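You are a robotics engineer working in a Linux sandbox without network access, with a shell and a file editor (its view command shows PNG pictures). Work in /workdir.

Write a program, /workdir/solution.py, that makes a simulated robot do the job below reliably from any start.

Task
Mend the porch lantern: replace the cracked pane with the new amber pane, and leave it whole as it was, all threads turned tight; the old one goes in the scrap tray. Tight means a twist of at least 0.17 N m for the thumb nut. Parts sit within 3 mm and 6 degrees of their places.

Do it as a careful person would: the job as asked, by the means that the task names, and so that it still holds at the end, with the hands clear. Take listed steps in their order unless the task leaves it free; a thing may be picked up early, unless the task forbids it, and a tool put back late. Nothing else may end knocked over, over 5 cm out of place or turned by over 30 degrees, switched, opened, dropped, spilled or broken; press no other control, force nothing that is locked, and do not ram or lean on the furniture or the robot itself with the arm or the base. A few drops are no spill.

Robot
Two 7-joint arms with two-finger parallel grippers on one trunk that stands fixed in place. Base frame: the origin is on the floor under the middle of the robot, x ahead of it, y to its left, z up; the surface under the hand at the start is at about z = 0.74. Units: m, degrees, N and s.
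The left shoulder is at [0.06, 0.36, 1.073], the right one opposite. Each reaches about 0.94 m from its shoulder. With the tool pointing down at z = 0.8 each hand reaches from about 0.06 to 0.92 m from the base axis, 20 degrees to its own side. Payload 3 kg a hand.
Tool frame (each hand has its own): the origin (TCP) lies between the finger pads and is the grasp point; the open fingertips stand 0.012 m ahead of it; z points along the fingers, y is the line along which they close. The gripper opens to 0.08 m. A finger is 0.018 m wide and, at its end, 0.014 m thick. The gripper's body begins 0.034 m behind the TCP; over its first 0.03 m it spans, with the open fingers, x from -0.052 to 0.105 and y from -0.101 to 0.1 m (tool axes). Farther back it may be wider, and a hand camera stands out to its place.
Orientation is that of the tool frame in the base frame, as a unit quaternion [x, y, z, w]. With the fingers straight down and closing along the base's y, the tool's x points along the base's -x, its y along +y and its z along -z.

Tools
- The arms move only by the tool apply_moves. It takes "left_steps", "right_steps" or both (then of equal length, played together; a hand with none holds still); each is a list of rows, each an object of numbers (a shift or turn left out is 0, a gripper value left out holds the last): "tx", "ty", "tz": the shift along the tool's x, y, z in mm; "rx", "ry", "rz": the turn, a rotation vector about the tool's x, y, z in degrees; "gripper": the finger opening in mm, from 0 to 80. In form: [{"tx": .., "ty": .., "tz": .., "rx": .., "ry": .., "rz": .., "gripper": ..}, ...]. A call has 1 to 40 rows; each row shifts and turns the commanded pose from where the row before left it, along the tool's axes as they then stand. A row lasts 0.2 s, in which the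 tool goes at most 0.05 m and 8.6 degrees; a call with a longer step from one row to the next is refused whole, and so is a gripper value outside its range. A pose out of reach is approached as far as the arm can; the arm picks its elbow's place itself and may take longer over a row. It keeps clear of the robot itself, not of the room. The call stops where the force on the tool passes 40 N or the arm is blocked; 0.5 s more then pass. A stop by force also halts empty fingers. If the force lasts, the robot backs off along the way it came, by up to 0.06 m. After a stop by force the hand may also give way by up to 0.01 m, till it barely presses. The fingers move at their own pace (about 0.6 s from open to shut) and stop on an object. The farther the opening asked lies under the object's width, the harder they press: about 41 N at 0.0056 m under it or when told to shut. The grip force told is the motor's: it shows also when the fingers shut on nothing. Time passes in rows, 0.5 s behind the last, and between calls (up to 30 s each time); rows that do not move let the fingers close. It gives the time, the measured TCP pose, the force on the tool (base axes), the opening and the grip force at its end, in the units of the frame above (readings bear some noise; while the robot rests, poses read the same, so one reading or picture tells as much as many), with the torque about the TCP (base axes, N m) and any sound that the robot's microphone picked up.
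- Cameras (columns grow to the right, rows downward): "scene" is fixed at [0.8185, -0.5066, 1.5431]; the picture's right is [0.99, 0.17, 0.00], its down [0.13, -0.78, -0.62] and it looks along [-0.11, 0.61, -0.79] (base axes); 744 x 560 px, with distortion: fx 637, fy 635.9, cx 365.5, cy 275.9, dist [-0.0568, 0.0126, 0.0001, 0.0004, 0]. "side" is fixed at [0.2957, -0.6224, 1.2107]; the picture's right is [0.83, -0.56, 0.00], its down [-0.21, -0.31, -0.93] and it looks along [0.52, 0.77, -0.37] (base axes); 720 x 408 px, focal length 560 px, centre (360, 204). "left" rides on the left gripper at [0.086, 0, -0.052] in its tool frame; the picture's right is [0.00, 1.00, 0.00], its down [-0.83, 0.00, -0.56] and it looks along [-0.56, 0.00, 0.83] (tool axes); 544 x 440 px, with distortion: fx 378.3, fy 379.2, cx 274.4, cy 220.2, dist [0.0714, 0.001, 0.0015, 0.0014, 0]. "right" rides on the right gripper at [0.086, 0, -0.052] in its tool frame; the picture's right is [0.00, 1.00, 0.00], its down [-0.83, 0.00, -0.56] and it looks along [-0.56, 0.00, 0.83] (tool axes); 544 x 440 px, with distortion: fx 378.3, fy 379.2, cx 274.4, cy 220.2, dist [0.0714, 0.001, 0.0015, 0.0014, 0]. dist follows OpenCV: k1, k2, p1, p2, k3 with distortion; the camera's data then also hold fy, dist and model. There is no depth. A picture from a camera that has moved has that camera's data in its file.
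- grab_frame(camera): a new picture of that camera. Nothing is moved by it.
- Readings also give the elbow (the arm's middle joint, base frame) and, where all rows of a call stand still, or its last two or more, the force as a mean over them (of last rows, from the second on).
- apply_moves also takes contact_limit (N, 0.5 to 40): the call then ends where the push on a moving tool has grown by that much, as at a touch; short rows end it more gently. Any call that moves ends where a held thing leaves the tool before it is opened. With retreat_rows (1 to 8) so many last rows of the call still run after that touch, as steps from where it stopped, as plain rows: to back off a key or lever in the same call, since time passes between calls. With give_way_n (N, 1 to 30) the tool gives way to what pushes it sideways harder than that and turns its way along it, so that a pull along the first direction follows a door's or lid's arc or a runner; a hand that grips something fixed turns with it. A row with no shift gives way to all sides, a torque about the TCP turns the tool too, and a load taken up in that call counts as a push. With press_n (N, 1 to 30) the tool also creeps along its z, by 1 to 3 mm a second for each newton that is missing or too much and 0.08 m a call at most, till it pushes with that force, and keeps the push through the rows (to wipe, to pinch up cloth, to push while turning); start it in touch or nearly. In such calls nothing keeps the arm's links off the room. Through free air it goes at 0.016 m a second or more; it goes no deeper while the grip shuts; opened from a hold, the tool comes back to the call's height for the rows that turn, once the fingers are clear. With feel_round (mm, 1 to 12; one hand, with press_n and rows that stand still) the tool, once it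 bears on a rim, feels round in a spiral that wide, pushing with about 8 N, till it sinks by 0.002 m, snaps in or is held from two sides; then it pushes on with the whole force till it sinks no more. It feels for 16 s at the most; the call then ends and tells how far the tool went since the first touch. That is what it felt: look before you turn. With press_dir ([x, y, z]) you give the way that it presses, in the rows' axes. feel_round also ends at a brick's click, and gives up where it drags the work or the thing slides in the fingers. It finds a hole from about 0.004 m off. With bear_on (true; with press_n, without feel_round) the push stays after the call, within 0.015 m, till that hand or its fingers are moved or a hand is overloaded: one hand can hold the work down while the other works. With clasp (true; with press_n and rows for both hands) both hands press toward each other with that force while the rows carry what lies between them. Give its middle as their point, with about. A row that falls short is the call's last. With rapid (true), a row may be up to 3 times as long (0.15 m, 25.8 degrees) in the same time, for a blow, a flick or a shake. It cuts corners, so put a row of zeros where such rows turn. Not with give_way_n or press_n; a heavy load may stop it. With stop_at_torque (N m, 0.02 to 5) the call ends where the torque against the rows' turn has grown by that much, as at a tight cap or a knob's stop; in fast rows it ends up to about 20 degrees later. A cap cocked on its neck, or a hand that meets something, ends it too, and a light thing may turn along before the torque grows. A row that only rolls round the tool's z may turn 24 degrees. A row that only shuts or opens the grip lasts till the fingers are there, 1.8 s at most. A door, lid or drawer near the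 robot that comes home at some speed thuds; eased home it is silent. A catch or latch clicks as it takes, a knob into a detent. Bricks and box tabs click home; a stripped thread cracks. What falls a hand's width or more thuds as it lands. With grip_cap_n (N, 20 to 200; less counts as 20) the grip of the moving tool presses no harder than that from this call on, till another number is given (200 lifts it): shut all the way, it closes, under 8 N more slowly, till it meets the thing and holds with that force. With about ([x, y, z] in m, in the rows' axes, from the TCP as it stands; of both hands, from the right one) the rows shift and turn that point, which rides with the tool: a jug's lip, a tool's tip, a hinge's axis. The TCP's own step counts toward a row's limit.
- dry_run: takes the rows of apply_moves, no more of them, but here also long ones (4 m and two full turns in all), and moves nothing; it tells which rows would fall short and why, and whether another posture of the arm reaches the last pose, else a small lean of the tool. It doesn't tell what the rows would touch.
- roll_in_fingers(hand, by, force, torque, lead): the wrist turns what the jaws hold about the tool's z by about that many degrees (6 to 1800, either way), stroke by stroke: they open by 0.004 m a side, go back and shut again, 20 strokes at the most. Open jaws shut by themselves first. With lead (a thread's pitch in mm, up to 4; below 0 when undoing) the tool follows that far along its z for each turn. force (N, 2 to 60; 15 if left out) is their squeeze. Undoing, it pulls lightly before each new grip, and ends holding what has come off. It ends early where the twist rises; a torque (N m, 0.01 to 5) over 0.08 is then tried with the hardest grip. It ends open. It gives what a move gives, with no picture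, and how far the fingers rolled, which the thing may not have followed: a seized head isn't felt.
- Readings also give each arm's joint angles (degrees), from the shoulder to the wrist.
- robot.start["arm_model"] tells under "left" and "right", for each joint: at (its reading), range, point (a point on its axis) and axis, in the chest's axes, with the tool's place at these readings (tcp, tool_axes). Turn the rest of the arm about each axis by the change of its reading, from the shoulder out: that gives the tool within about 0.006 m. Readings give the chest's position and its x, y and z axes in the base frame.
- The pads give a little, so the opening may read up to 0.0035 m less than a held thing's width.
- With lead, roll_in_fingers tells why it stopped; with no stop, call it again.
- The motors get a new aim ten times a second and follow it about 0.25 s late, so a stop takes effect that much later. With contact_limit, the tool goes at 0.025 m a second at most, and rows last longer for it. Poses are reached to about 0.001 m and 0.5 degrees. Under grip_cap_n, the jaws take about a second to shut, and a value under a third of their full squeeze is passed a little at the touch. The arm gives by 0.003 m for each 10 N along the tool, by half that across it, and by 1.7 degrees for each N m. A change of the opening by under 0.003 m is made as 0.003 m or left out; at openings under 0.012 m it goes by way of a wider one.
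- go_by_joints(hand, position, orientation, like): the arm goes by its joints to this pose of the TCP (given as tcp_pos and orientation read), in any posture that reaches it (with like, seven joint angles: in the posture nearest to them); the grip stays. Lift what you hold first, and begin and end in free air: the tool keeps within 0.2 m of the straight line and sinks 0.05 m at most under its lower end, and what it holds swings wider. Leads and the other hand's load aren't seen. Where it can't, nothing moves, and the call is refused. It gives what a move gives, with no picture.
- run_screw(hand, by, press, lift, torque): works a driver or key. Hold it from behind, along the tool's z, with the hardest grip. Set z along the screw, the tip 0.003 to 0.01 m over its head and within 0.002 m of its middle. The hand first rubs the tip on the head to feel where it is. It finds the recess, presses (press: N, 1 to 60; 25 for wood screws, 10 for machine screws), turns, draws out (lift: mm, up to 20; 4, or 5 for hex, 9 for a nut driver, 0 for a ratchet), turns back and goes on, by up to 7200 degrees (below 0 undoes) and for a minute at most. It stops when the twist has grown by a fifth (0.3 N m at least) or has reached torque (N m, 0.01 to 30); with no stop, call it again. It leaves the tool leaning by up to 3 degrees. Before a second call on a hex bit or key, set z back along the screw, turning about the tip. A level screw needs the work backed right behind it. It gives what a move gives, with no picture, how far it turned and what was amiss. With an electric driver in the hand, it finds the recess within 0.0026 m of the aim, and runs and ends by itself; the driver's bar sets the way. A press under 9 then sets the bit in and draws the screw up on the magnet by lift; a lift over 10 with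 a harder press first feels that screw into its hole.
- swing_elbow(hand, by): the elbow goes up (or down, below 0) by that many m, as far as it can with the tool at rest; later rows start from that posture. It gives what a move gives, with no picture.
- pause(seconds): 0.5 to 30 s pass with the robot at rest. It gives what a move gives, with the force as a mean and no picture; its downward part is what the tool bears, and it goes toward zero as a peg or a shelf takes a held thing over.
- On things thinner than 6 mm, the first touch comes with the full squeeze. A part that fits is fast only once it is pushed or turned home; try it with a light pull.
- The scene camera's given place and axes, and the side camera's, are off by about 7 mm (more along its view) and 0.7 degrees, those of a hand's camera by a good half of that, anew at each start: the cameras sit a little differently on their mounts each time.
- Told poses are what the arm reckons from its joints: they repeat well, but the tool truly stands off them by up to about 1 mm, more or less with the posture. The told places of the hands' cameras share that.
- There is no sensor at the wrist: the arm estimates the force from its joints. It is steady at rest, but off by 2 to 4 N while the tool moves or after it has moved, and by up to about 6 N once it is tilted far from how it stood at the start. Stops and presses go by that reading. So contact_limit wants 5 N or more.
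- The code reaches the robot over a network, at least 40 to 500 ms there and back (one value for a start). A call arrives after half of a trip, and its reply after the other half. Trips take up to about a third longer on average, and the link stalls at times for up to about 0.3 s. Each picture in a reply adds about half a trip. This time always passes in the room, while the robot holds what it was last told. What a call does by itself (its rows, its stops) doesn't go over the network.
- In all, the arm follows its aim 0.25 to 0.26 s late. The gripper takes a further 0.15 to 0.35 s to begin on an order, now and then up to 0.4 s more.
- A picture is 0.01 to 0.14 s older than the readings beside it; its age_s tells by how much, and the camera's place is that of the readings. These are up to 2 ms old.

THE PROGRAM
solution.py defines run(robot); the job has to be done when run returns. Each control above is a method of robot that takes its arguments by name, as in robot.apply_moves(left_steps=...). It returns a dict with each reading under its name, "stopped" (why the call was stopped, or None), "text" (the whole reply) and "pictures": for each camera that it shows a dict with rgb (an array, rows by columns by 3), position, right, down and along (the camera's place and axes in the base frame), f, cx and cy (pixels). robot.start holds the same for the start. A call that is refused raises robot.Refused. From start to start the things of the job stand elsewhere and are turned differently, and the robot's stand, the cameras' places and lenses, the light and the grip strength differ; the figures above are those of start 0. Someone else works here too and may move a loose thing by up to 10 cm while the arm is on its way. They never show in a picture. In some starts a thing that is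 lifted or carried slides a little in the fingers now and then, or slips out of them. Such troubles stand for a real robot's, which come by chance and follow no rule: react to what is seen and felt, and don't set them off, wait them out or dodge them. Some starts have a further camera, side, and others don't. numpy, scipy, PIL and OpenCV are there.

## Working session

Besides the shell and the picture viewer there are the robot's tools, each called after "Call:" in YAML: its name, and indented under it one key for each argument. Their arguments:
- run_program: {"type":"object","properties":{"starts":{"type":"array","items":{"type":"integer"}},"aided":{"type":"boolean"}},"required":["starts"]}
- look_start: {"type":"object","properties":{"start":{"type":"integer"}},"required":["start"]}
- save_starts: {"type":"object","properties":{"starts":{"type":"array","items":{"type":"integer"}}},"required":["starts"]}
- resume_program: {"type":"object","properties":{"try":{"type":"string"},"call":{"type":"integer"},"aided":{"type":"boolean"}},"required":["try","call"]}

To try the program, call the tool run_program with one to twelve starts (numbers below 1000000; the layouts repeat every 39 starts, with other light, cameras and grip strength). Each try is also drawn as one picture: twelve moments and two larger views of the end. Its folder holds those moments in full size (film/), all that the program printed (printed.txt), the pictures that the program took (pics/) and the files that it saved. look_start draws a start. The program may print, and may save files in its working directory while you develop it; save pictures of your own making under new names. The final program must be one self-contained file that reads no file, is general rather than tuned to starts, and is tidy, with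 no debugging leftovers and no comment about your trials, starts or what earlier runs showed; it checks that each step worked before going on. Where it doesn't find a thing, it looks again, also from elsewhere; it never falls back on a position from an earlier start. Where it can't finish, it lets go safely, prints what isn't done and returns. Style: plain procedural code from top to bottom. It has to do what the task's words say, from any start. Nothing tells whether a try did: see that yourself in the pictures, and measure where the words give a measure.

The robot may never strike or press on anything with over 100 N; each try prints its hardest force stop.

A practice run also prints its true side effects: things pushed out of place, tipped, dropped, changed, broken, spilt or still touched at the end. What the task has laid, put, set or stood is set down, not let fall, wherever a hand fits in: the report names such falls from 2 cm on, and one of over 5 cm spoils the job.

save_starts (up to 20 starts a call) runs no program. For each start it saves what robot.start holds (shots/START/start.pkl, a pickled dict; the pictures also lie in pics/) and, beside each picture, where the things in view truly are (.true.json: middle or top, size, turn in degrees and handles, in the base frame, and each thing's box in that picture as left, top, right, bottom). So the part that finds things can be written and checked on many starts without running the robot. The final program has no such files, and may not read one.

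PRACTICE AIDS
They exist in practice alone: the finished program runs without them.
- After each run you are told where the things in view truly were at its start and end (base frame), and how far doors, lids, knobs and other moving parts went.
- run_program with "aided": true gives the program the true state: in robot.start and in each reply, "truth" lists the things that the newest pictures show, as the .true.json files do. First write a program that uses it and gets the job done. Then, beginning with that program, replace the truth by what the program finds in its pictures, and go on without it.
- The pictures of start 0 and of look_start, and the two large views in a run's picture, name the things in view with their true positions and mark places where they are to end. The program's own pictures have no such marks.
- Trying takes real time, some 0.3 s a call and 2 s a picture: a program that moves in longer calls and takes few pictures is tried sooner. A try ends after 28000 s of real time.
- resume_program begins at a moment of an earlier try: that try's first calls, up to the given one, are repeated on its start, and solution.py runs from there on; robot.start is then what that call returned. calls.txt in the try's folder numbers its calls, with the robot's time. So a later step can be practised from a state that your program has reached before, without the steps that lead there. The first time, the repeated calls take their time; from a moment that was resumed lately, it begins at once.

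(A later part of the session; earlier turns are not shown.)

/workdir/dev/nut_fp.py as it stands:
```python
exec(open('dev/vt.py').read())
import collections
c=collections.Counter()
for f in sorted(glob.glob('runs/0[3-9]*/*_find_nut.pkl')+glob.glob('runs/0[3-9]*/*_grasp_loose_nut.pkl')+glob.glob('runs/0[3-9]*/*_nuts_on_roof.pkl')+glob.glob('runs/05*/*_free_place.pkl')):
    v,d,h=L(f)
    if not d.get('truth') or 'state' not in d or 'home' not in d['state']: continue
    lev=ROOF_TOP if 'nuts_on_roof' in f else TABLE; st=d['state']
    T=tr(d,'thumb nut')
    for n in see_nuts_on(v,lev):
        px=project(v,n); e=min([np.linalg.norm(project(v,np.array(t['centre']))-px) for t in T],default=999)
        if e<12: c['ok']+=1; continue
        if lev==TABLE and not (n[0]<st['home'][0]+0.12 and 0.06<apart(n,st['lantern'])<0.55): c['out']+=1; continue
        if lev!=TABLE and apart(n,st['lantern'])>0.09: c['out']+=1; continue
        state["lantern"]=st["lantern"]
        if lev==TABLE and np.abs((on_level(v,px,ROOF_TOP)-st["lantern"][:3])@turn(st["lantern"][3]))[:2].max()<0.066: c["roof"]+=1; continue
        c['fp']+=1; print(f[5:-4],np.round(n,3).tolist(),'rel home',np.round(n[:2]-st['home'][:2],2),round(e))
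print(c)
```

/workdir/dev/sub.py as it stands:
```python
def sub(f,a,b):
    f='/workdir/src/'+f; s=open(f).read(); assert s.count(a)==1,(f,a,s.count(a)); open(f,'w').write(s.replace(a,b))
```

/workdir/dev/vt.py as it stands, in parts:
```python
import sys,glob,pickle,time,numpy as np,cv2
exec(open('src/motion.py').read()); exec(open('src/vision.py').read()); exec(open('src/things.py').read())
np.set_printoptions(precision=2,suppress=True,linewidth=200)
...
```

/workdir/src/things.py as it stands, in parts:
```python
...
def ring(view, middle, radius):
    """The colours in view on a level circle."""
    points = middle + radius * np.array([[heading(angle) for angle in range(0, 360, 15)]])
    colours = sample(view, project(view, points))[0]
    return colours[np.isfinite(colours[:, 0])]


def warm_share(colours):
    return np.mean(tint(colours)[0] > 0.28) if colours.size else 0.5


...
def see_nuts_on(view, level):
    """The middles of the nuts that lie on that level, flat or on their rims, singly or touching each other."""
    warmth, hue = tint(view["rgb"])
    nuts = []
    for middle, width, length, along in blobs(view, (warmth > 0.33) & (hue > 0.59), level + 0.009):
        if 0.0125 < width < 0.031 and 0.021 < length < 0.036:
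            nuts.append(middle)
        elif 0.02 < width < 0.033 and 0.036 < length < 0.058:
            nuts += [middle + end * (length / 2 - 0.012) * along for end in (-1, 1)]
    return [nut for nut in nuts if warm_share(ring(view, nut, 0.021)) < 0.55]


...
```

View /workdir/v/a.png

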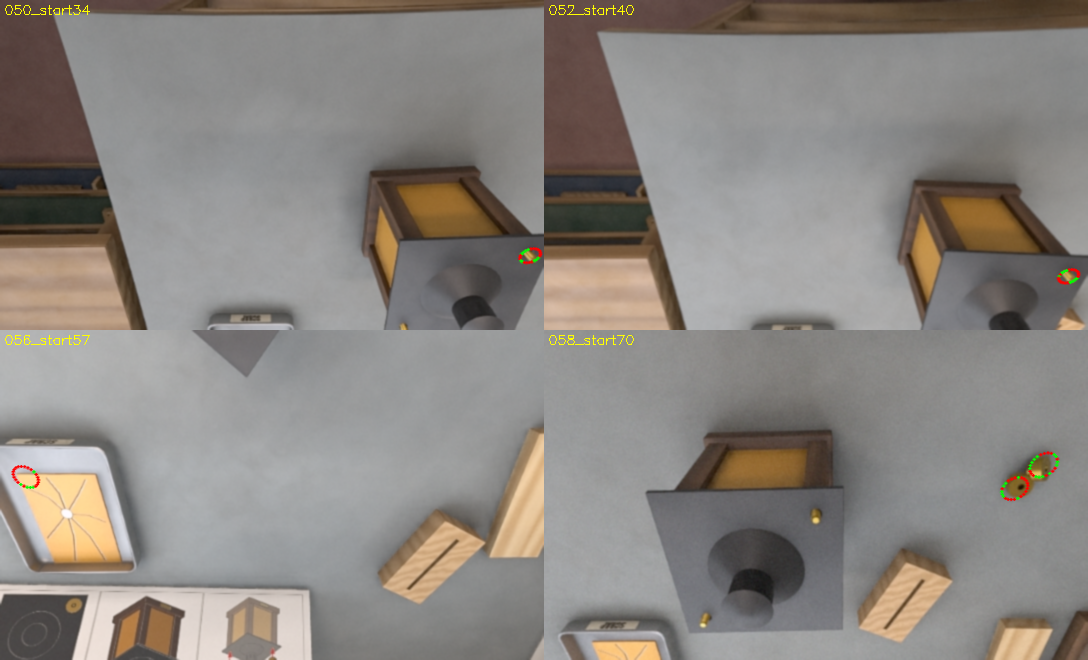

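```bash
cd /workdir && python - <<'E'
exec(open('dev/sub.py').read())
sub('things.py','''        if 0.0125 < width < 0.031 and 0.021 < length < 0.036:
            nuts.append(middle)
        elif 0.02 < width < 0.033 and 0.036 < length < 0.058:
            nuts += [middle + end * (length / 2 - 0.012) * along for end in (-1, 1)]
    return [nut for nut in nuts if warm_share(ring(view, nut, 0.021)) < 0.55]
''','''        parts = [middle] if length < 0.036 else [middle + end * (length / 2 - 0.012) * along for end in (-1, 1)]
        sized = (0.0125 if length < 0.036 else 0.02) < width < 0.032 and 0.021 < length < 0.058
        if sized and all(warm_share(ring(view, part, 0.021)) < 0.55 for part in parts):
            nuts += parts
    return nuts
''')
E
python dev/nut_fp.py; grep -A2 '> put_lantern_back' runs/05[268]_*/log.txt | grep free_place; for r in 056_start57 058_start64; do ls runs/$r/*.pkl | tail -12 | xargs -n1 basename | tr '\n' ' '; done; python dev/res.py 058_start70 77 "state['roofed']=True
put_nuts_on()
put_lantern_back()
withdraw()"
```

```text
Counter({'ok': 451, 'roof': 37, 'out': 1})
runs/052_start39/log.txt- free_place #109 [0.7275 0.0457]
runs/052_start40/log.txt- free_place #171 [0.6778 0.0456]
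runs/052_start41/log.txt- free_place #151 [0.7759 -0.0542]
runs/052_start42/log.txt- free_place #116 [0.6786 0.0454]
runs/052_start43/log.txt- free_place #105 [0.7279 0.0451]
runs/052_start44/log.txt- free_place #108 [0.6780 0.0451]
runs/052_start45/log.txt- free_place #154 [0.7777 0.0953]
runs/052_start46/log.txt- free_place #108 [0.6785 0.0465]
runs/052_start47/log.txt- free_place #108 [0.6780 -0.0052]
runs/052_start48/log.txt- free_place #113 [0.6784 0.0451]
runs/056_start49/log.txt- free_place #106 [0.7781 0.0947]
runs/056_start51/log.txt- free_place #144 [0.7281 -0.0556]
runs/056_start52/log.txt- free_place #107 [0.7276 0.0448]
runs/056_start53/log.txt- free_place #121 [0.6783 0.0454]
runs/056_start54/log.txt- free_place #105 [0.6777 0.0450]
runs/056_start55/log.txt- free_place #109 [0.6778 0.0452]
runs/056_start56/log.txt- free_place #130 [0.6783 0.1453]
runs/056_start57/log.txt- free_place #106 [0.6782 0.0956]
runs/056_start58/log.txt- free_place #110 [0.6789 0.1461]
runs/058_start59/log.txt- free_place #115 [0.6779 -0.0046]
runs/058_start60/log.txt- free_place #110 [0.7291 0.0953]
runs/058_start61/log.txt- free_place #110 [0.6771 0.0946]
runs/058_start62/log.txt- free_place #113 [0.6797 -0.0057]
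runs/058_start63/log.txt- free_place #111 [0.6791 -0.0543]
runs/058_start64/log.txt- free_place #110 [0.6791 0.0447]
runs/058_start65/log.txt- free_place #104 [0.6787 -0.0038]
runs/058_start66/log.txt- free_place #117 [0.7271 -0.0537]
runs/058_start67/log.txt- free_place #109 [0.6784 0.0954]
runs/058_start68/log.txt- free_place #108 [0.7281 0.0954]
runs/058_start69/log.txt- free_place #110 [0.7281 0.0958]
100_grasp_nut_on_stud.pkl 101_find_lantern.pkl 102_grasp_nut_on_stud.pkl 103_find_lantern.pkl 104_tighten.pkl 105_put_lantern_back.pkl 106_free_place.pkl 107_find_lantern.pkl 108_grasp_knob.pkl 109_find_lantern.pkl 110_grasp_knob.pkl 111_find_lantern.pkl 104_grasp_nut_on_stud.pkl 105_find_lantern.pkl 106_grasp_nut_on_stud.pkl 107_find_lantern.pkl 108_tighten.pkl 109_put_lantern_back.pkl 110_free_place.pkl 111_find_lantern.pkl 112_grasp_knob.pkl 113_find_lantern.pkl 114_grasp_knob.pkl 115_find_lantern.pkl 1614 solution.py
call ['402', '823.2'] clock 822.9
```

```bash
cd /workdir && wc -l src/*.py solution.py && cat src/job.py
```

```text
   916 src/job.py
   209 src/motion.py
   225 src/things.py
   183 src/vision.py
  1614 solution.py
  3147 total


# Looking and grasping

def picture(hand):
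    return developed(state["robot"].grab_frame(camera=hand)["pictures"][hand], state["mounts"].get(hand))


def look(hand, point, yaw, height, angle=28.0):
    """A picture of the point from that height above it, the line of sight at that angle to the vertical."""
    if apart(SHOULDER[hand], point) < NEAR and not holding(hand):
        hand = nearest_hand(point)
    height = max(height, safe_height(hand) + 0.052 - point[2])
    yaw = handy_yaw(hand, point, yaw)
    back = height * np.tan(np.radians(angle)) - 0.086
    travel(hand, point[:3] + (height - 0.052) * UP - back * heading(yaw), yaw)
    return picture(hand)


def seek(hand, see, guess, name, height=0.17):
    """Finds a thing where it is thought to be, else from higher up, from another side and round about."""
    aside = -60 if hand == "left" else 60
    for attempt, (yaw, *by) in enumerate([(0, 0, 0), (0, 0, 0), (aside, 0, 0), (0, -0.18, 0), (0, 0, 0.2), (0, 0, -0.2),
                                          (0, 0.12, 0), (-aside, 0, 0)]):
        middle = at(guess[:2] + by, *guess[2:])
        first = found = see(look(hand, middle, yaw, 0.36 if attempt else height), middle)
        if found is not None and (attempt or apart(found, middle) > 0.03):
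            found = see(look(hand, found, 0, height), found)
        if found is not None and apart(found, first) < 0.025:
            return found
    raise RuntimeError(name + " is not to be seen")


def free_place(hand, wish, radius, shun=None, by=ELBOW_ROOM + 0.01):
    """The nearest place to the wish with bare table round it, within reach and that far from what is to be shunned."""
    for yaw in (0, -60, 60):
        points, clearance = see_clearance(look(hand, at(wish, TABLE), yaw, 0.4, 24), wish)
        x, y = points[..., 0], points[..., 1]
        good = (clearance > radius) & reaches(hand, x, y) & reaches(hand, x - 0.01, y)
        if shun is not None:
            good &= apart((x, y), shun) > by
        if good.any():
            return points[good][np.argmin(apart((x[good], y[good]), wish))][:2]
    raise RuntimeError("there is no free place on the table")


def grasp(hand, see, pose, hold, opening, widths, above):
    """Takes a last look from just above and grips as hold(pose) says. Gives the thing's pose, or None on a miss."""
    position, yaw, lean = hold(pose)
    along = pointing_down(yaw, lean)[:, 2]
    if travel(hand, position - above * along, yaw, opening):
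        return None
    before, pose = pose, see(picture(hand), pose)
    if pose is None or apart(pose, before) > 0.012:
        return None
    position, yaw, lean = hold(pose)
    if settle(hand, position - min(above, 0.04) * along, yaw, lean) and not move(hand, position, yaw, lean, contact_limit=10):
        if widths[0] < grip(hand, 0) < widths[1]:
            return pose
    let_go(hand, opening)
    return None


def set_down(hand, position, yaw, opening):
    """Lowers what is held till it rests on the table, and lets go."""
    if not travel(hand, position + 0.03 * UP, yaw) and holding(hand):
        move(hand, position - 0.006 * UP, yaw, step=0.003, contact_limit=8)
    elif holding(hand):
        shift(hand, (position[2] - 0.006 - tool(hand)[0][2]) * UP, step=0.003, contact_limit=8)
    arrived = holding(hand)
    let_go(hand, opening)
    return arrived


# The lantern as a whole

def find_lantern(hand):
    """The roof looks the same after half a turn, but a lantern that has turned with a nut has left that stud in place."""
    studs = [stud_place(index, 0) for index in (0, 1)]
    pose = seek(hand, see_roof if state["roofed"] else see_frame, state["lantern"], "the lantern")
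    state["lantern"] = at(pose, POST_TOP, pose[3])
    if any(apart(stud_place(1 - index, 0), studs[index]) < 0.02 for index in (0, 1)):
        state["lantern"][3] += 180
    return state["lantern"]


def over_roof(point):
    return np.abs((point - state["lantern"][:3]) @ turn(state["lantern"][3]))[:2].max() < 0.066


def stud_place(index, z):
    return at(state["lantern"][:3] + turn(state["lantern"][3]) @ at(STUDS[index], 0), z)


def pane_place(lantern, z):
    """The pose of the pane to be changed, at that height, with the yaw pointing into the lantern."""
    yaw = lantern[3] + state["side"]
    return at(lantern[:3] - SIDE * heading(yaw), z, yaw)


def calibrate(hand):
    """Finds the error of the hand camera's mount by circling over the lantern."""
    sense = 1 if hand == "right" else -1
    for _ in range(3):
        lantern, views, poses = find_lantern(hand), [], []
        for yaw, rise, aside in ((-45, 0, 0), (0, 0, 0), (90, 0, 0), (180, 0, 0), (90, 0.1, -0.07), (0, 0.1, -0.07)):
            travel(hand, at(lantern, TABLE + 0.245 + rise) + aside * heading(sense * yaw + 45), sense * yaw)
            view = picture(hand)
            pose, share = match(view, ROOF_WITH_NUTS, lantern, 0.02, 4, max(view["slack"], 0.002))
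            if share > 0.55:
                views.append(view)
                poses.append(pose)
        if len(views) > 4:
            mount, pose = solve_mount(views, ROOF_WITH_NUTS, poses)
            if max(apart(fit(mounted(view, mount), ROOF_WITH_NUTS, pose, 0.0002)[0], pose) for view in views) < 0.0012:
                state["mounts"][hand], state["lantern"] = mount, pose
                return
    raise RuntimeError("the " + hand + " camera's pictures do not agree")


def grasp_knob(hand, roof, yaw):
    return grasp(hand, lambda *where: see_roof(*where, 0.002), roof,
                 lambda pose: (pose[:3] + KNOB * UP, yaw, UPRIGHT), 64, (0.03, 0.036), 0.05)


def grasp_wall(quarter, opening):
    """Pinches the top of a pane of the open lantern with the right hand: the one to be changed, or so many degrees on."""
    def hold(lantern):
        pane = pane_place(lantern + (0, 0, 0, quarter), SEAT + PANE_H - 0.018)
        return pane[:3], handy_yaw("right", pane, pane[3] + 90, 180), UPRIGHT

    return grasp("right", see_frame, state["lantern"], hold, opening, (0.001, 0.005), 0.1) is not None


def move_lantern(goal):
    """Turns the lantern by its knob and then carries it just over the table, or slides it if no nut holds the roof.

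    The jaws close along the way, so that it cannot swing over in them if its foot drags.
    """
    hand = min(SHOULDER, key=lambda name: max(apart(SHOULDER[name], goal), apart(SHOULDER[name], state["lantern"])))
    lift = 0.007 if any(state["screwed"]) else 0.0
    for _ in range(7):
        lantern = find_lantern(hand)
        swing = wrap(goal[3] - lantern[3])
        if apart(lantern, goal) < 0.003 and abs(swing) < 2.5:
            return
        place, yaw = lantern, mid_yaw(hand, lantern) - swing / 2
        if abs(swing) < 25:
            place, yaw = goal, wrap(bearing(lantern, goal) + 90, yaw, 180)
        if grasp_knob(hand, lantern, yaw) is not None:
            height = tool(hand)[0][2] + lift
            if not shift(hand, lift * UP, step=0.004):
                settle(hand, at(place, height), yaw + swing, within=0.001, step=0.012)
            shift(hand, -lift * UP, step=0.003)
            here, yaw_now, _ = tool(hand)
            state["lantern"] = at(here, POST_TOP, lantern[3] + yaw_now - yaw)
            let_go(hand, 64)
    raise RuntimeError("the lantern could not be moved")


def keep_lantern_near(hand):
    lantern, work = find_lantern(hand), state["work"]
    if apart(lantern, work) > 0.05 or abs(wrap(lantern[3] - work[3])) > 40:
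        move_lantern(work)


def inspect_pane(hand):
    """A picture from outside of the pane to be changed, and its share of dark lines, or None if it is gone."""
    pane = pane_place(find_lantern(hand), SEAT + PANE_H / 2)
    view = look(hand, pane[:3] + 0.015 * UP, pane[3], 0.22, 38)
    return view, see_cracks(view, pane[:3] - PANE_T / 2 * heading(pane[3]), heading(pane[3] + 90), UP)


def looks_cracked(hand):
    cracks = inspect_pane(hand)[1]
    return cracks is not None and cracks > CRACKED


def bring_lantern_near():
    rest("right")
    rest("left")
    hand = nearest_hand(find_lantern("left"))
    calibrate(hand)
    home = state["home"] = state["lantern"]
    wish = home[0] - 0.235, np.clip(home[1] - 0.02, -0.05, 0.1)
    state["work"] = at(free_place(hand, wish, 0.095), POST_TOP, home[3])
    move_lantern(state["work"])
    calibrate("right")
    calibrate("left")


def find_cracked_pane():
    """Finds the cracked side and turns it to the middle of the table, where a pane that slips is safest."""
    facing = wrap(state["lantern"][3], 0, 90) - state["lantern"][3]
    for side in facing + np.array([0, -90, 90, 180] * 2):
        state["side"] = side
        if looks_cracked("right" if 45 < wrap(state["lantern"][3] + side) < 135 else "left"):
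            state["work"][3] = 180 - side
            move_lantern(state["work"])
            return
    raise RuntimeError("no pane looks cracked")


def put_lantern_back():
    home = state["home"]
    hand = nearest_hand(home)
    points, clearance = see_clearance(look(hand, at(home, TABLE), 0, 0.33, 12), home)
    if clearance[len(points) // 2, len(points) // 2] < 0.05:
        home = at(free_place(hand, home, 0.07), *home[2:])
    move_lantern(home)


# The thumb nuts

def stroke_ends(place):
    middle = mid_yaw("left", place)
    return middle - STROKE / 2, middle + STROKE / 2


def grasp_nut_on_stud(index, top, yaw):
    """Grips the nut on that stud, whose top is at that height. Gives where the grip is."""
    height = max(NUT_GRIP, top + 0.002)
    for _ in range(3):
        nut = grasp("left", see_nut, at(stud_place(index, top), top, 0),
                    lambda pose: (at(pose, height), yaw, UPRIGHT), 34, (0.02, 0.025), 0.05)
        if nut is not None:
            return at(nut, height)
        find_lantern("left")
    raise RuntimeError("a nut could not be gripped on its stud")


def lantern_turn():
    """Lets go of the nut and sees by how much the lantern has turned along with it."""
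    before = state["lantern"][3]
    let_go("left", 31)
    return wrap(find_lantern("left")[3] - before)


def regrip_nut(place, yaw):
    grip("left", 31)
    spin("left", yaw - tool("left")[1])
    move("left", place, yaw)
    if grip("left", 0) < 0.008:
        raise RuntimeError("the fingers have lost the nut on its stud")


def run_nut(place, degrees):
    """Turns the gripped nut on its thread in quick strokes, anticlockwise if degrees is above 0."""
    sense, left = np.sign(degrees), abs(degrees)
    start = stroke_ends(place)[0 if sense > 0 else 1]
    for _ in range(int(left / STROKE) + 6):
        if abs(tool("left")[1] - start) > 10:
            regrip_nut(place, start)
        if sense < 0:
            shift("left", -0.002 * UP)
        first = tool("left")[1]
        spin("left", sense * min(left, STROKE), stop_at_torque=0.3)
        done = abs(tool("left")[1] - first)
        left -= done
        place = at(place, np.clip(place[2] + sense * done * 2e-6, NUT_GRIP, NUT_GRIP + 0.002))
        if left < 10:
            return place
    raise RuntimeError("a nut binds on its thread")


def lift_nut_off(place):
    """Turns the gripped nut off the last of its thread under a light pull and lifts it till the stud shows bare."""
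    for _ in range(4):
        regrip_nut(place, stroke_ends(place)[0])
        shift("left", 0.0016 * UP)
        play("left", [{"rz": -8, "tz": -0.04}] * (STROKE // 8))
        shift("left", 0.024 * UP, step=0.004)
        if holding("left") and see_stud(picture("left"), place) is None:
            move("left", place, contact_limit=12)
            if holding("left"):
                continue
        return
    raise RuntimeError("a nut will not come off its stud")


def unscrew(index):
    """Leaves the nut from that stud in the fingers, unless it slips out."""
    start = stroke_ends(stud_place(index, 0))[0]
    for rate in (4, 8, 24):
        grasp_nut_on_stud(index, NUT_TOP, start)
        shift("left", -0.003 * UP)
        spin("left", 60, rate)
        loosened = 60 - lantern_turn()
        if loosened > 30:
            break
    else:
        raise RuntimeError("a nut will not come loose")
    place = run_nut(grasp_nut_on_stud(index, NUT_TOP, start), THREAD - loosened - 170)
    lift_nut_off(place)
    state["screwed"][index] = False


def parking_place(lantern):
    x, y = state["work"][:2]
    return free_place("left", (x - 0.01, min(y + 0.24, 0.31)), 0.055, lantern)


def park_nut(hand, place, yaw=0.0):
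    """False if the nut slips out on the way."""
    arrived = holding(hand) and set_down(hand, at(place, TABLE + 0.015), yaw, 40)
    state["nut"] = tool(hand)[0][:2]
    return arrived


def nuts_on_roof():
    """The nuts that lie loose on the roof."""
    lantern = find_lantern("left")
    fixed = [stud_place(index, 0) for index in (0, 1) if state["screwed"][index]]
    return [nut for yaw in (0, -180) for nut in see_nuts_on(look("left", lantern, yaw, 0.22, 20), ROOF_TOP)
            if over_roof(nut) and all(apart(nut, stud) > 0.015 for stud in fixed)]


def grasp_loose_nut(hand, nut, height, yaw, opening):
    def see(view, guess):
        return min(see_nuts_on(view, nut[2] - 0.009), key=lambda found: apart(found, guess), default=None)

    return grasp(hand, see, nut, lambda found: (at(found, height), yaw, UPRIGHT), opening, (0.012, 0.029), 0.06)


def clear_roof():
    """Moves any nut that has dropped on the roof to the table."""
    for _ in range(6):
        nuts = nuts_on_roof()
        if not nuts:
            return
        place = parking_place(state["lantern"])
        yaw = handy_yaw("left", nuts[0], bearing(nuts[0], state["lantern"]), 180)
        nut = grasp_loose_nut("left", nuts[0], NUT_GRIP, yaw, 40)
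        if nut is not None:
            stud = min((stud_place(index, NUT_GRIP) for index in (0, 1)), key=lambda top: apart(top, nut))
            if apart(stud, nut) < 0.011:
                lift_nut_off(stud)
            park_nut("left", place)
    raise RuntimeError("a dropped nut could not be taken off the roof")


def take_nuts_off():
    for index in (0, 1):
        keep_lantern_near("left")
        place = parking_place(state["lantern"])
        unscrew(index)
        if not park_nut("left", place):
            clear_roof()
        state["parked"].append(state["nut"])


def find_nut():
    """A nut on the table, looked for where it was last and then all round the lantern."""
    lantern = state["lantern"]
    views = [(place, 0) for place in [state["nut"]] + state["parked"]]
    for distances in ((0.13, 0.13, 0.13, 0.13), (0.33, 0.28, 0.33, 0.22)):
        views += [(lantern[:3] - distance * heading(yaw), yaw) for yaw, distance in zip((-90, 0, 90, 180), distances)]
    for place, yaw in views:
        view = look("left" if place[1] > -0.1 else "right", at(place, TABLE), yaw, 0.36, 18)
        for nut in sorted(see_nuts_on(view, TABLE), key=lambda nut: apart(nut, place)):
< truncated lines 368-604 >
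...iew, seen[:3], axes[:, 0], axes[:, 1], 0.36)
                if np.linalg.norm((seen - pane)[:3]) < 0.015 and cracks is not None and (cracks > CRACKED / 3) == cracked:
                    return seen[:3], axes
    raise RuntimeError("the dropped pane is not to be seen")


def draw_lantern_from(pane):
    """Draws the open lantern by its back wall away from the pane that leans on it."""
    lantern = find_lantern("right")
    inward = heading(lantern[3] + state["side"])
    way = 0.1 * (inward if (pane - lantern[:3]) @ inward < 0.03 else -inward)
    if apart(pane, lantern) > 0.16 or apart(lantern[:3] + way, state["work"]) > 0.155:
        raise RuntimeError("the dropped pane stands where it cannot be laid flat")
    if grasp_wall(180, 24):
        shift("right", way, step=0.006)
        state["lantern"] = lantern + at(way, 0, 0)
        let_go("right", 24)


def slide_pane(start, goal, yaw, swing=0.0, opening=70):
    """Presses the spread fingertips on the pane at the start and draws it to the goal."""
    hand = nearest_hand((start[:2] + goal[:2]) / 2)
    yaw = handy_yaw(hand, start, yaw)
    if not travel(hand, at(start, TABLE + 0.075), yaw, opening):
        move(hand, at(start, TABLE + 0.008), yaw, contact_limit=6)
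        last = mid_yaw(hand, goal) + np.clip(yaw + swing - mid_yaw(hand, goal), -155, 155)
        move(hand, at(goal, tool(hand)[0][2]), last, step=0.008, press_n=8)
    shift(hand, 0.03 * UP)


def slide_pane_on(pane, spot):
    """Draws the flat pane one stretch on its way round the lantern to the spot, turning it. Gives where it should be then."""
    lantern, lane = state["lantern"][:3], spot[:3] + (0.1, 0.075, 0)
    distance, angle, swing = apart(pane, lantern), wrap(bearing(lantern, pane), 80), wrap(spot[3] - pane[3], 0, 180)
    start, yaw = pane[:3], angle + 180
    if apart(pane, lane) < 0.14 and abs(swing) < 25:
        goal = spot
    elif apart(pane, lane) < 0.03:
        goal = lane + (0.03, 0.1, 0)
    elif angle < -45:
        goal = lane
    elif distance > 0.24:
        goal, yaw, swing = lantern + 0.215 * heading(max(angle - 10, -20)), angle, 0.0
    else:
        next_angle = max(angle - 40, -52)
        goal, swing = lantern + 0.165 * heading(next_angle), next_angle - angle
        start = lantern + max(distance, 0.135) * heading(angle)
    slide_pane(start, goal[:2] + start[:2] - pane[:2], yaw, swing, 70 if apart(start, pane) < 0.005 else 24)
    return goal


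def scoop_pane(pane):
    """Grips the pane by the end that hangs over the table's edge and holds it upright. Gives its foot in the tool's frame."""
    inward, yaw, level = heading(wrap(pane[3], 90, 180)), wrap(pane[3] - 90, 0, 180), np.array([-90.0, 0, 0])
    end = at(pane, TABLE + 0.0025) - (PANE_H / 2 - 0.022) * inward
    travel("right", end - 0.05 * inward + 0.2 * UP, yaw, 30)
    move("right", end - 0.05 * inward + 0.13 * UP, yaw, level)
    if not move("right", end - 0.05 * inward, yaw, level, contact_limit=10) and settle("right", end - 0.045 * inward, yaw, level):
        move("right", end, yaw, level, contact_limit=8)
        if not 0.001 < grip("right", 0) < 0.005:
            grip("right", 30)
            shift("right", -0.05 * inward)
    shift("right", 0.02 * UP, step=0.005)
    here = tool("right")[0]
    move("right", at(here + 0.09 * inward * holding("right"), LOW_WITH_PANE), yaw)
    move("right", at(end + (0.1, 0.11, 0), LOW_WITH_PANE), yaw, step=0.03)
    return np.array([0, 0, PANE_H - 0.022])


def pick_up_pane(guess, cracked):
    """Takes up the dropped pane with the right hand. It is too wide for the jaws, so it is slid over the table's edge first.

    Gives its foot in the tool's frame, or None if it is the cracked one and lies in the tray.
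    """
    spot = at(state["home"][:2] - (0.25, 0.4), TABLE, 80)
    view = look("right", spot[:3] - (0.05, 0, 0), -90, 0.27, 15)
    spot[1] = see_table_edge(view, spot[:3] - (0.05, 0, 0)) + PANE_H / 2 - 0.042
    pane = None
    for _ in range(16):
        if pane is None:
            guess, axes = find_loose_pane(guess, cracked)
            normal = axes[:, 2] * np.sign(axes[2, 2])
            if cracked and apart(guess, state["tray"]) < 0.027 and normal[2] > 0.9:
                return None
            if normal[2] < 0.75:
                draw_lantern_from(guess)
                continue
            if guess[2] > TABLE + 0.006:
                downhill = bearing((0, 0), normal)
                slide_pane(guess + 0.02 * heading(downhill), guess + 0.08 * heading(downhill), downhill + 180, opening=40)
                continue
        elif apart(pane, spot) < 0.007 and abs(wrap(pane[3] - spot[3], 0, 180)) < 9:
            return scoop_pane(pane)
        else:
            guess = slide_pane_on(pane, spot)
        facing = bearing(guess, state["lantern"]) if apart(guess, state["lantern"]) < 0.22 else 0
        pane = see_flat_pane(look(nearest_hand(guess), at(guess, TABLE), facing, 0.25, 20), guess)
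    raise RuntimeError("the dropped pane could not be picked up")


# The panes

def before_opening(distance, z):
    """The point that far outside the empty slots, and the yaw along them."""
    slot = pane_place(state["lantern"], z)
    return slot[:3] - distance * heading(slot[3]), slot[3] - 90


def carry_pane(hand, goal, yaw):
    """Takes the pane, if it is still held, straight to the goal, or else over the lantern if that is in the way."""
    way, yaw = np.linspace(tool(hand)[0], goal, 30), handy_yaw(hand, goal, yaw, 180)
    if holding(hand) and np.any((apart(way.T, state["lantern"]) < 0.115) & (way[:, 2] < OVER_WITH_PANE - 0.02)):
        travel(hand, goal, yaw)
    elif holding(hand):
        move(hand, goal, yaw, step=0.03)


def held_pane(hand, foot):
    """The middle of the held pane's lower edge in the tool's frame; foot is where it was at the grip."""
    position, yaw, _ = tool(hand)
    for aside in (0.0, 0.03, -0.03, 0.06):
        if aside and holding(hand):
            move(hand, position + aside * heading(0), yaw)
        here, yaw_now, lean = tool(hand)
        sight = see_pane_tip(picture(hand), here, pointing_down(yaw_now, lean)) if holding(hand) else None
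        if sight is not None:
            camera, way = sight
            corner = camera + way * (foot[0] + PANE_W / 2 - camera[0]) / way[0]
            if not corner[2] > foot[2] + 0.006:
                corner = camera + way * (foot[2] - camera[2]) / way[2]
            return corner - (PANE_W / 2, 0, 0)
    return None


def lay_in_tray(hand, tray, length):
    """Stands the held pane on the tray's floor and lets it sink back on one finger till it lies flat."""
    ahead = heading(wrap(tray[3], 0, 180))
    yaw, lean = handy_yaw(hand, tray, tray[3] + 90, 180), np.array([15.0, 0, 0])
    if pointing_down(yaw, lean)[:, 2] @ ahead < 0:
        lean = -lean
    along = pointing_down(yaw, lean)[:, 2]
    across = np.cos(np.radians(15)) * ahead + np.sin(np.radians(15)) * UP
    foot = at(tray, TABLE + 0.004) + 0.067 * ahead
    for rise, options in ((0.04, {"step": 0.02}), (-0.006, {"contact_limit": 8})):
        if holding(hand):
            move(hand, foot - length * along + rise * UP, yaw, lean, **options)
    if not holding(hand):
        return
    grip(hand, 14)
    move(hand, foot - 0.098 * along, yaw, lean, step=0.006)
    grip(hand, 70)
    for slope in np.radians([40, 50, 60, 70, 78]):
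        top = foot + PANE_H * (np.cos(slope) * UP - np.sin(slope) * ahead)
        move(hand, top + 0.033 * across + 0.006 * along, yaw, lean, step=0.006)
    shift(hand, -0.008 * ahead, step=0.002)
    shift(hand, 0.08 * UP)


def lies_in_tray(hand, tray):
    view = look(hand, tray, 0, 0.28)
    floor = patch(view, tray[:3] + 0.006 * UP, heading(tray[3]), heading(tray[3] + 90), (0.077, 0.062), 0.002)[0]
    rim = sample(view, project(view, placed(box(0.168, 0.137, 0.025, 0), tray)[None, :, :3]))
    return warm_share(floor) > 0.38 and warm_share(rim) < 0.06


def fetch_pane(lost_at, cracked):
    """Draws the pane out of the lantern's opening with the right hand, or else picks it up where it has dropped.

    Gives the middle of its lower edge in the tool's frame.
    """
    for opening in (36, 70, 70):
        if inspect_pane("right")[1] is None:
            break
        if grasp_wall(0, opening):
            shift("right", (OVER_WITH_PANE - tool("right")[0][2]) * UP, step=0.008)
            carry_pane("right", *before_opening(0.085, OVER_WITH_PANE))
            return np.array([0, 0, PANE_H - 0.018])
    return pick_up_pane(lost_at, cracked)


def scrap_old_pane():
    hand, lost_at = "right", state["lantern"]
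    tray = state["tray"] = seek(hand, see_tray, at(state["home"][:2] + (0.02, -0.22), TABLE, 0), "the scrap tray")
    if not looks_cracked(hand):
        raise RuntimeError("the cracked pane is not where it was")
    for _ in range(7):
        foot = fetch_pane(lost_at, True)
        if foot is None:
            return
        for before in (0.14, 0.0):
            carry_pane(hand, at(tray[:3] - before * heading(wrap(tray[3], 0, 180)), LOW_WITH_PANE), tray[3] + 90)
        if holding(hand):
            seen = see_tray(picture(hand), tray)
            tray = state["tray"] = seek(hand, see_tray, tray, "the scrap tray") if seen is None else seen
            seen = held_pane(hand, foot)
            lay_in_tray(hand, tray, foot[2] + 0.01 if seen is None else seen[2])
        lost_at = tool(hand)[0]
        let_go(hand, 70)
        if lies_in_tray(hand, tray):
            return
    raise RuntimeError("the cracked pane is not in the tray")


def take_new_pane():
    """Draws the new pane out of its stand. Gives the middle of its lower edge in the tool's frame."""
    def hold(pane):
        yaw = wrap(pane[3], 0, 180)
        lean = np.array([pane[4] * np.sign(heading(yaw) @ heading(pane[3])), 0, 0])
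        return pane[:3] + 0.024 * pointing_down(yaw, lean)[:, 2], yaw, lean

    for _ in range(5):
        pane = state["new pane"] = seek("left", see_new_pane, state["new pane"], "the new pane", 0.23)
        pane = grasp("left", see_new_pane, pane, hold, 30, (0.001, 0.005), 0.075)
        if pane is not None:
            position, yaw, lean = tool("left")
            axes = pointing_down(yaw, lean)
            foot = (pane[:3] - position) @ axes + (0, 0, PANE_H)
            shift("left", -0.06 * axes[:, 2], step=0.008)
            return foot
    raise RuntimeError("the new pane could not be taken from its stand")


def regrip_pane(hand, length):
    """Stands the held pane where the lantern stood, to set it straight, and grips it anew. Gives its foot in the tool's frame."""
    ahead = bearing(state["work"], state["home"])
    place = state["lantern"][:3] + 0.22 * heading(ahead)
    yaw = handy_yaw(hand, place, ahead + 90, 180)
    if not travel(hand, at(place, TABLE + length + 0.03), yaw):
        move(hand, at(place, TABLE + length - 0.008), yaw, contact_limit=8)
    if holding(hand):
        grip(hand, 13)
        settle(hand, at(place, TABLE + PANE_H - 0.024), yaw)
        grip(hand, 0)
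        length = tool(hand)[0][2] - TABLE
        shift(hand, 0.04 * UP)
    return np.array([np.nan, 0, length])


def lower_into_slots(hand, foot):
    """Lines the held pane up with its slots and lowers it to its seat. False if it catches on the way."""
    for height, descend in ((STUD_TOP + 0.03, False), (POST_TOP + 0.005, True)):
        for checked in (False, True):
            slot = pane_place(state["lantern"], height)
            yaw = handy_yaw(hand, slot, slot[3] - 90, 180)
            goal = slot[:3] - pointing_down(yaw) @ foot
            if descend and not checked and move(hand, goal, yaw, contact_limit=7):
                return False
            if not settle(hand, goal, yaw, within=0.0004) or not holding(hand):
                return False
            if not checked:
                seen = see_frame(picture(hand), state["lantern"])
                if seen is None or apart(seen, state["lantern"]) > 0.008:
                    return False
                state["lantern"] = seen
    shift(hand, -0.007 * UP, step=0.002)
    wiggle = [(0, 1), (0, -1), (0, -1), (0, 1), (1, 1), (0, -1), (0, -1), (-1, 0), (-1, 0), (0, 1), (0, 1), (1, -1)]
    play(hand, [{"tx": along, "ty": 1.6 * across} for along, across in wiggle])
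    if shift(hand, -0.012 * UP, contact_limit=7):
        return False
    shift(hand, (max(SEAT + foot[2] - 0.002, STUD_TOP - 0.032) - tool(hand)[0][2]) * UP, contact_limit=12)
    return True


def pane_is_seated(hand):
    view, cracks = inspect_pane(hand)
    top = pane_place(state["lantern"], SEAT + PANE_H) + (0, 0, 0, 90)
    seen = see_pane_top(view, [top])
    return cracks is not None and seen is not None and abs((seen - top)[:3] @ heading(top[3] + 90)) < 0.002


def fit_new_pane():
    state["new pane"] = at(state["home"][:2] + (0, 0.16), TABLE + 0.127, 0)
    find_lantern("left")
    hand, foot, catches = "left", take_new_pane(), 0
    for _ in range(12):
        carry_pane(hand, *before_opening(0.085, OVER_WITH_PANE))
        seen, aside = held_pane(hand, foot), (0, 0.0013, -0.0013)[catches % 3]
        if (seen is None or not lower_into_slots(hand, seen + (aside, 0, 0))) and holding(hand):
            catches += 1
            shift(hand, (OVER_WITH_PANE - tool(hand)[0][2]) * UP, step=0.008)
            find_lantern(hand)
            foot = regrip_pane(hand, foot[2] if seen is None else seen[2])
            continue
        lost_at = tool(hand)[0]
        let_go(hand, 24)
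        if pane_is_seated(hand):
            return
        stand = state["new pane"]
        if apart(lost_at, stand) < 0.05 and see_new_pane(look("left", stand, 0, 0.23), stand) is not None:
            hand, foot = "left", take_new_pane()
        else:
            hand, foot = "right", fetch_pane(lost_at, False)
    raise RuntimeError("the new pane would not go into its slots")


# The job

def withdraw():
    """Sets down whatever is still held and takes both hands clear."""
    for hand in sorted(REST, key=lambda name: name != state["working"]):
        if holding(hand):
            shift(hand, (TABLE + 0.012 - tool(hand)[0][2]) * UP, contact_limit=8)
            let_go(hand, reading(hand, "gripper_width") * 1000 + 12)
        rest(hand)


def run(robot):
    state.clear()
    state.update(robot=robot, now=robot.start, mounts={}, shut={"left": False, "right": False}, working=None,
                 lantern=np.array([0.72, 0.05, POST_TOP, 0.0]), roofed=True, screwed=[True, True], parked=[])
    steps = [bring_lantern_near, find_cracked_pane, take_nuts_off, take_roof_off, scrap_old_pane,
             fit_new_pane, put_roof_on, put_nuts_on, put_lantern_back]
    try:
        while steps:
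            steps[0]()
            steps.pop(0)
        print("The lantern is mended.")
    except (RuntimeError, robot.Refused) as trouble:
        print(f"Stopped, as {trouble}. Not done:", ", ".join(step.__name__.replace("_", " ") for step in steps))
    withdraw()
```

Call:
resume_program:
  try: "058_start70"
  call: 402
  aided: true

```text
start 70: the program ran to its end; ended at 1746 s after 495 calls; force stops 0; side effects: none; picture: runs/059_start70/film.png
truly, at the start (base frame, m): amber pane middle [0.628, 0.17, 0.807], turned -24.0 degrees; amber pane middle [0.728, -0.001, 0.817], turned 0.0 degrees; amber pane middle [0.728, 0.091, 0.817], turned -180.0 degrees; lantern roof middle [0.728, 0.045, 0.905], turned -90.0 degrees; thumb nut middle [0.682, 0.091, 0.889], turned -90.0 degrees; thumb nut middle [0.774, -0.001, 0.889], turned -90.0 degrees; cracked pane middle [0.682, 0.045, 0.817], turned -90.0 degrees; scrap tray top [0.758, -0.19, 0.744], turned -90.0 degrees; pane stand middle [0.629, 0.173, 0.755], turned -24.0 degrees; scrap tray middle [0.758, -0.19, 0.752], turned -90.0 degrees; lantern frame middle [0.728, 0.045, 0.815], turned -90.0 degrees; pine blank middle [0.748, 0.333, 0.749], turned 0.0 degrees
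truly, at the end (base frame, m): amber pane middle [0.681, 0.046, 0.817], turned 90.0 degrees; amber pane middle [0.728, 0.092, 0.817], turned 179.0 degrees; lantern roof middle [0.728, 0.046, 0.905], turned -90.0 degrees; thumb nut middle [0.774, -0.001, 0.889], turned 95.0 degrees; thumb nut middle [0.682, 0.092, 0.889], turned -75.0 degrees; cracked pane middle [0.775, -0.191, 0.745], turned 90.0 degrees; scrap tray top [0.758, -0.19, 0.744], turned -90.0 degrees
ok
clock 1746.2 pics 58 cpu 28
```

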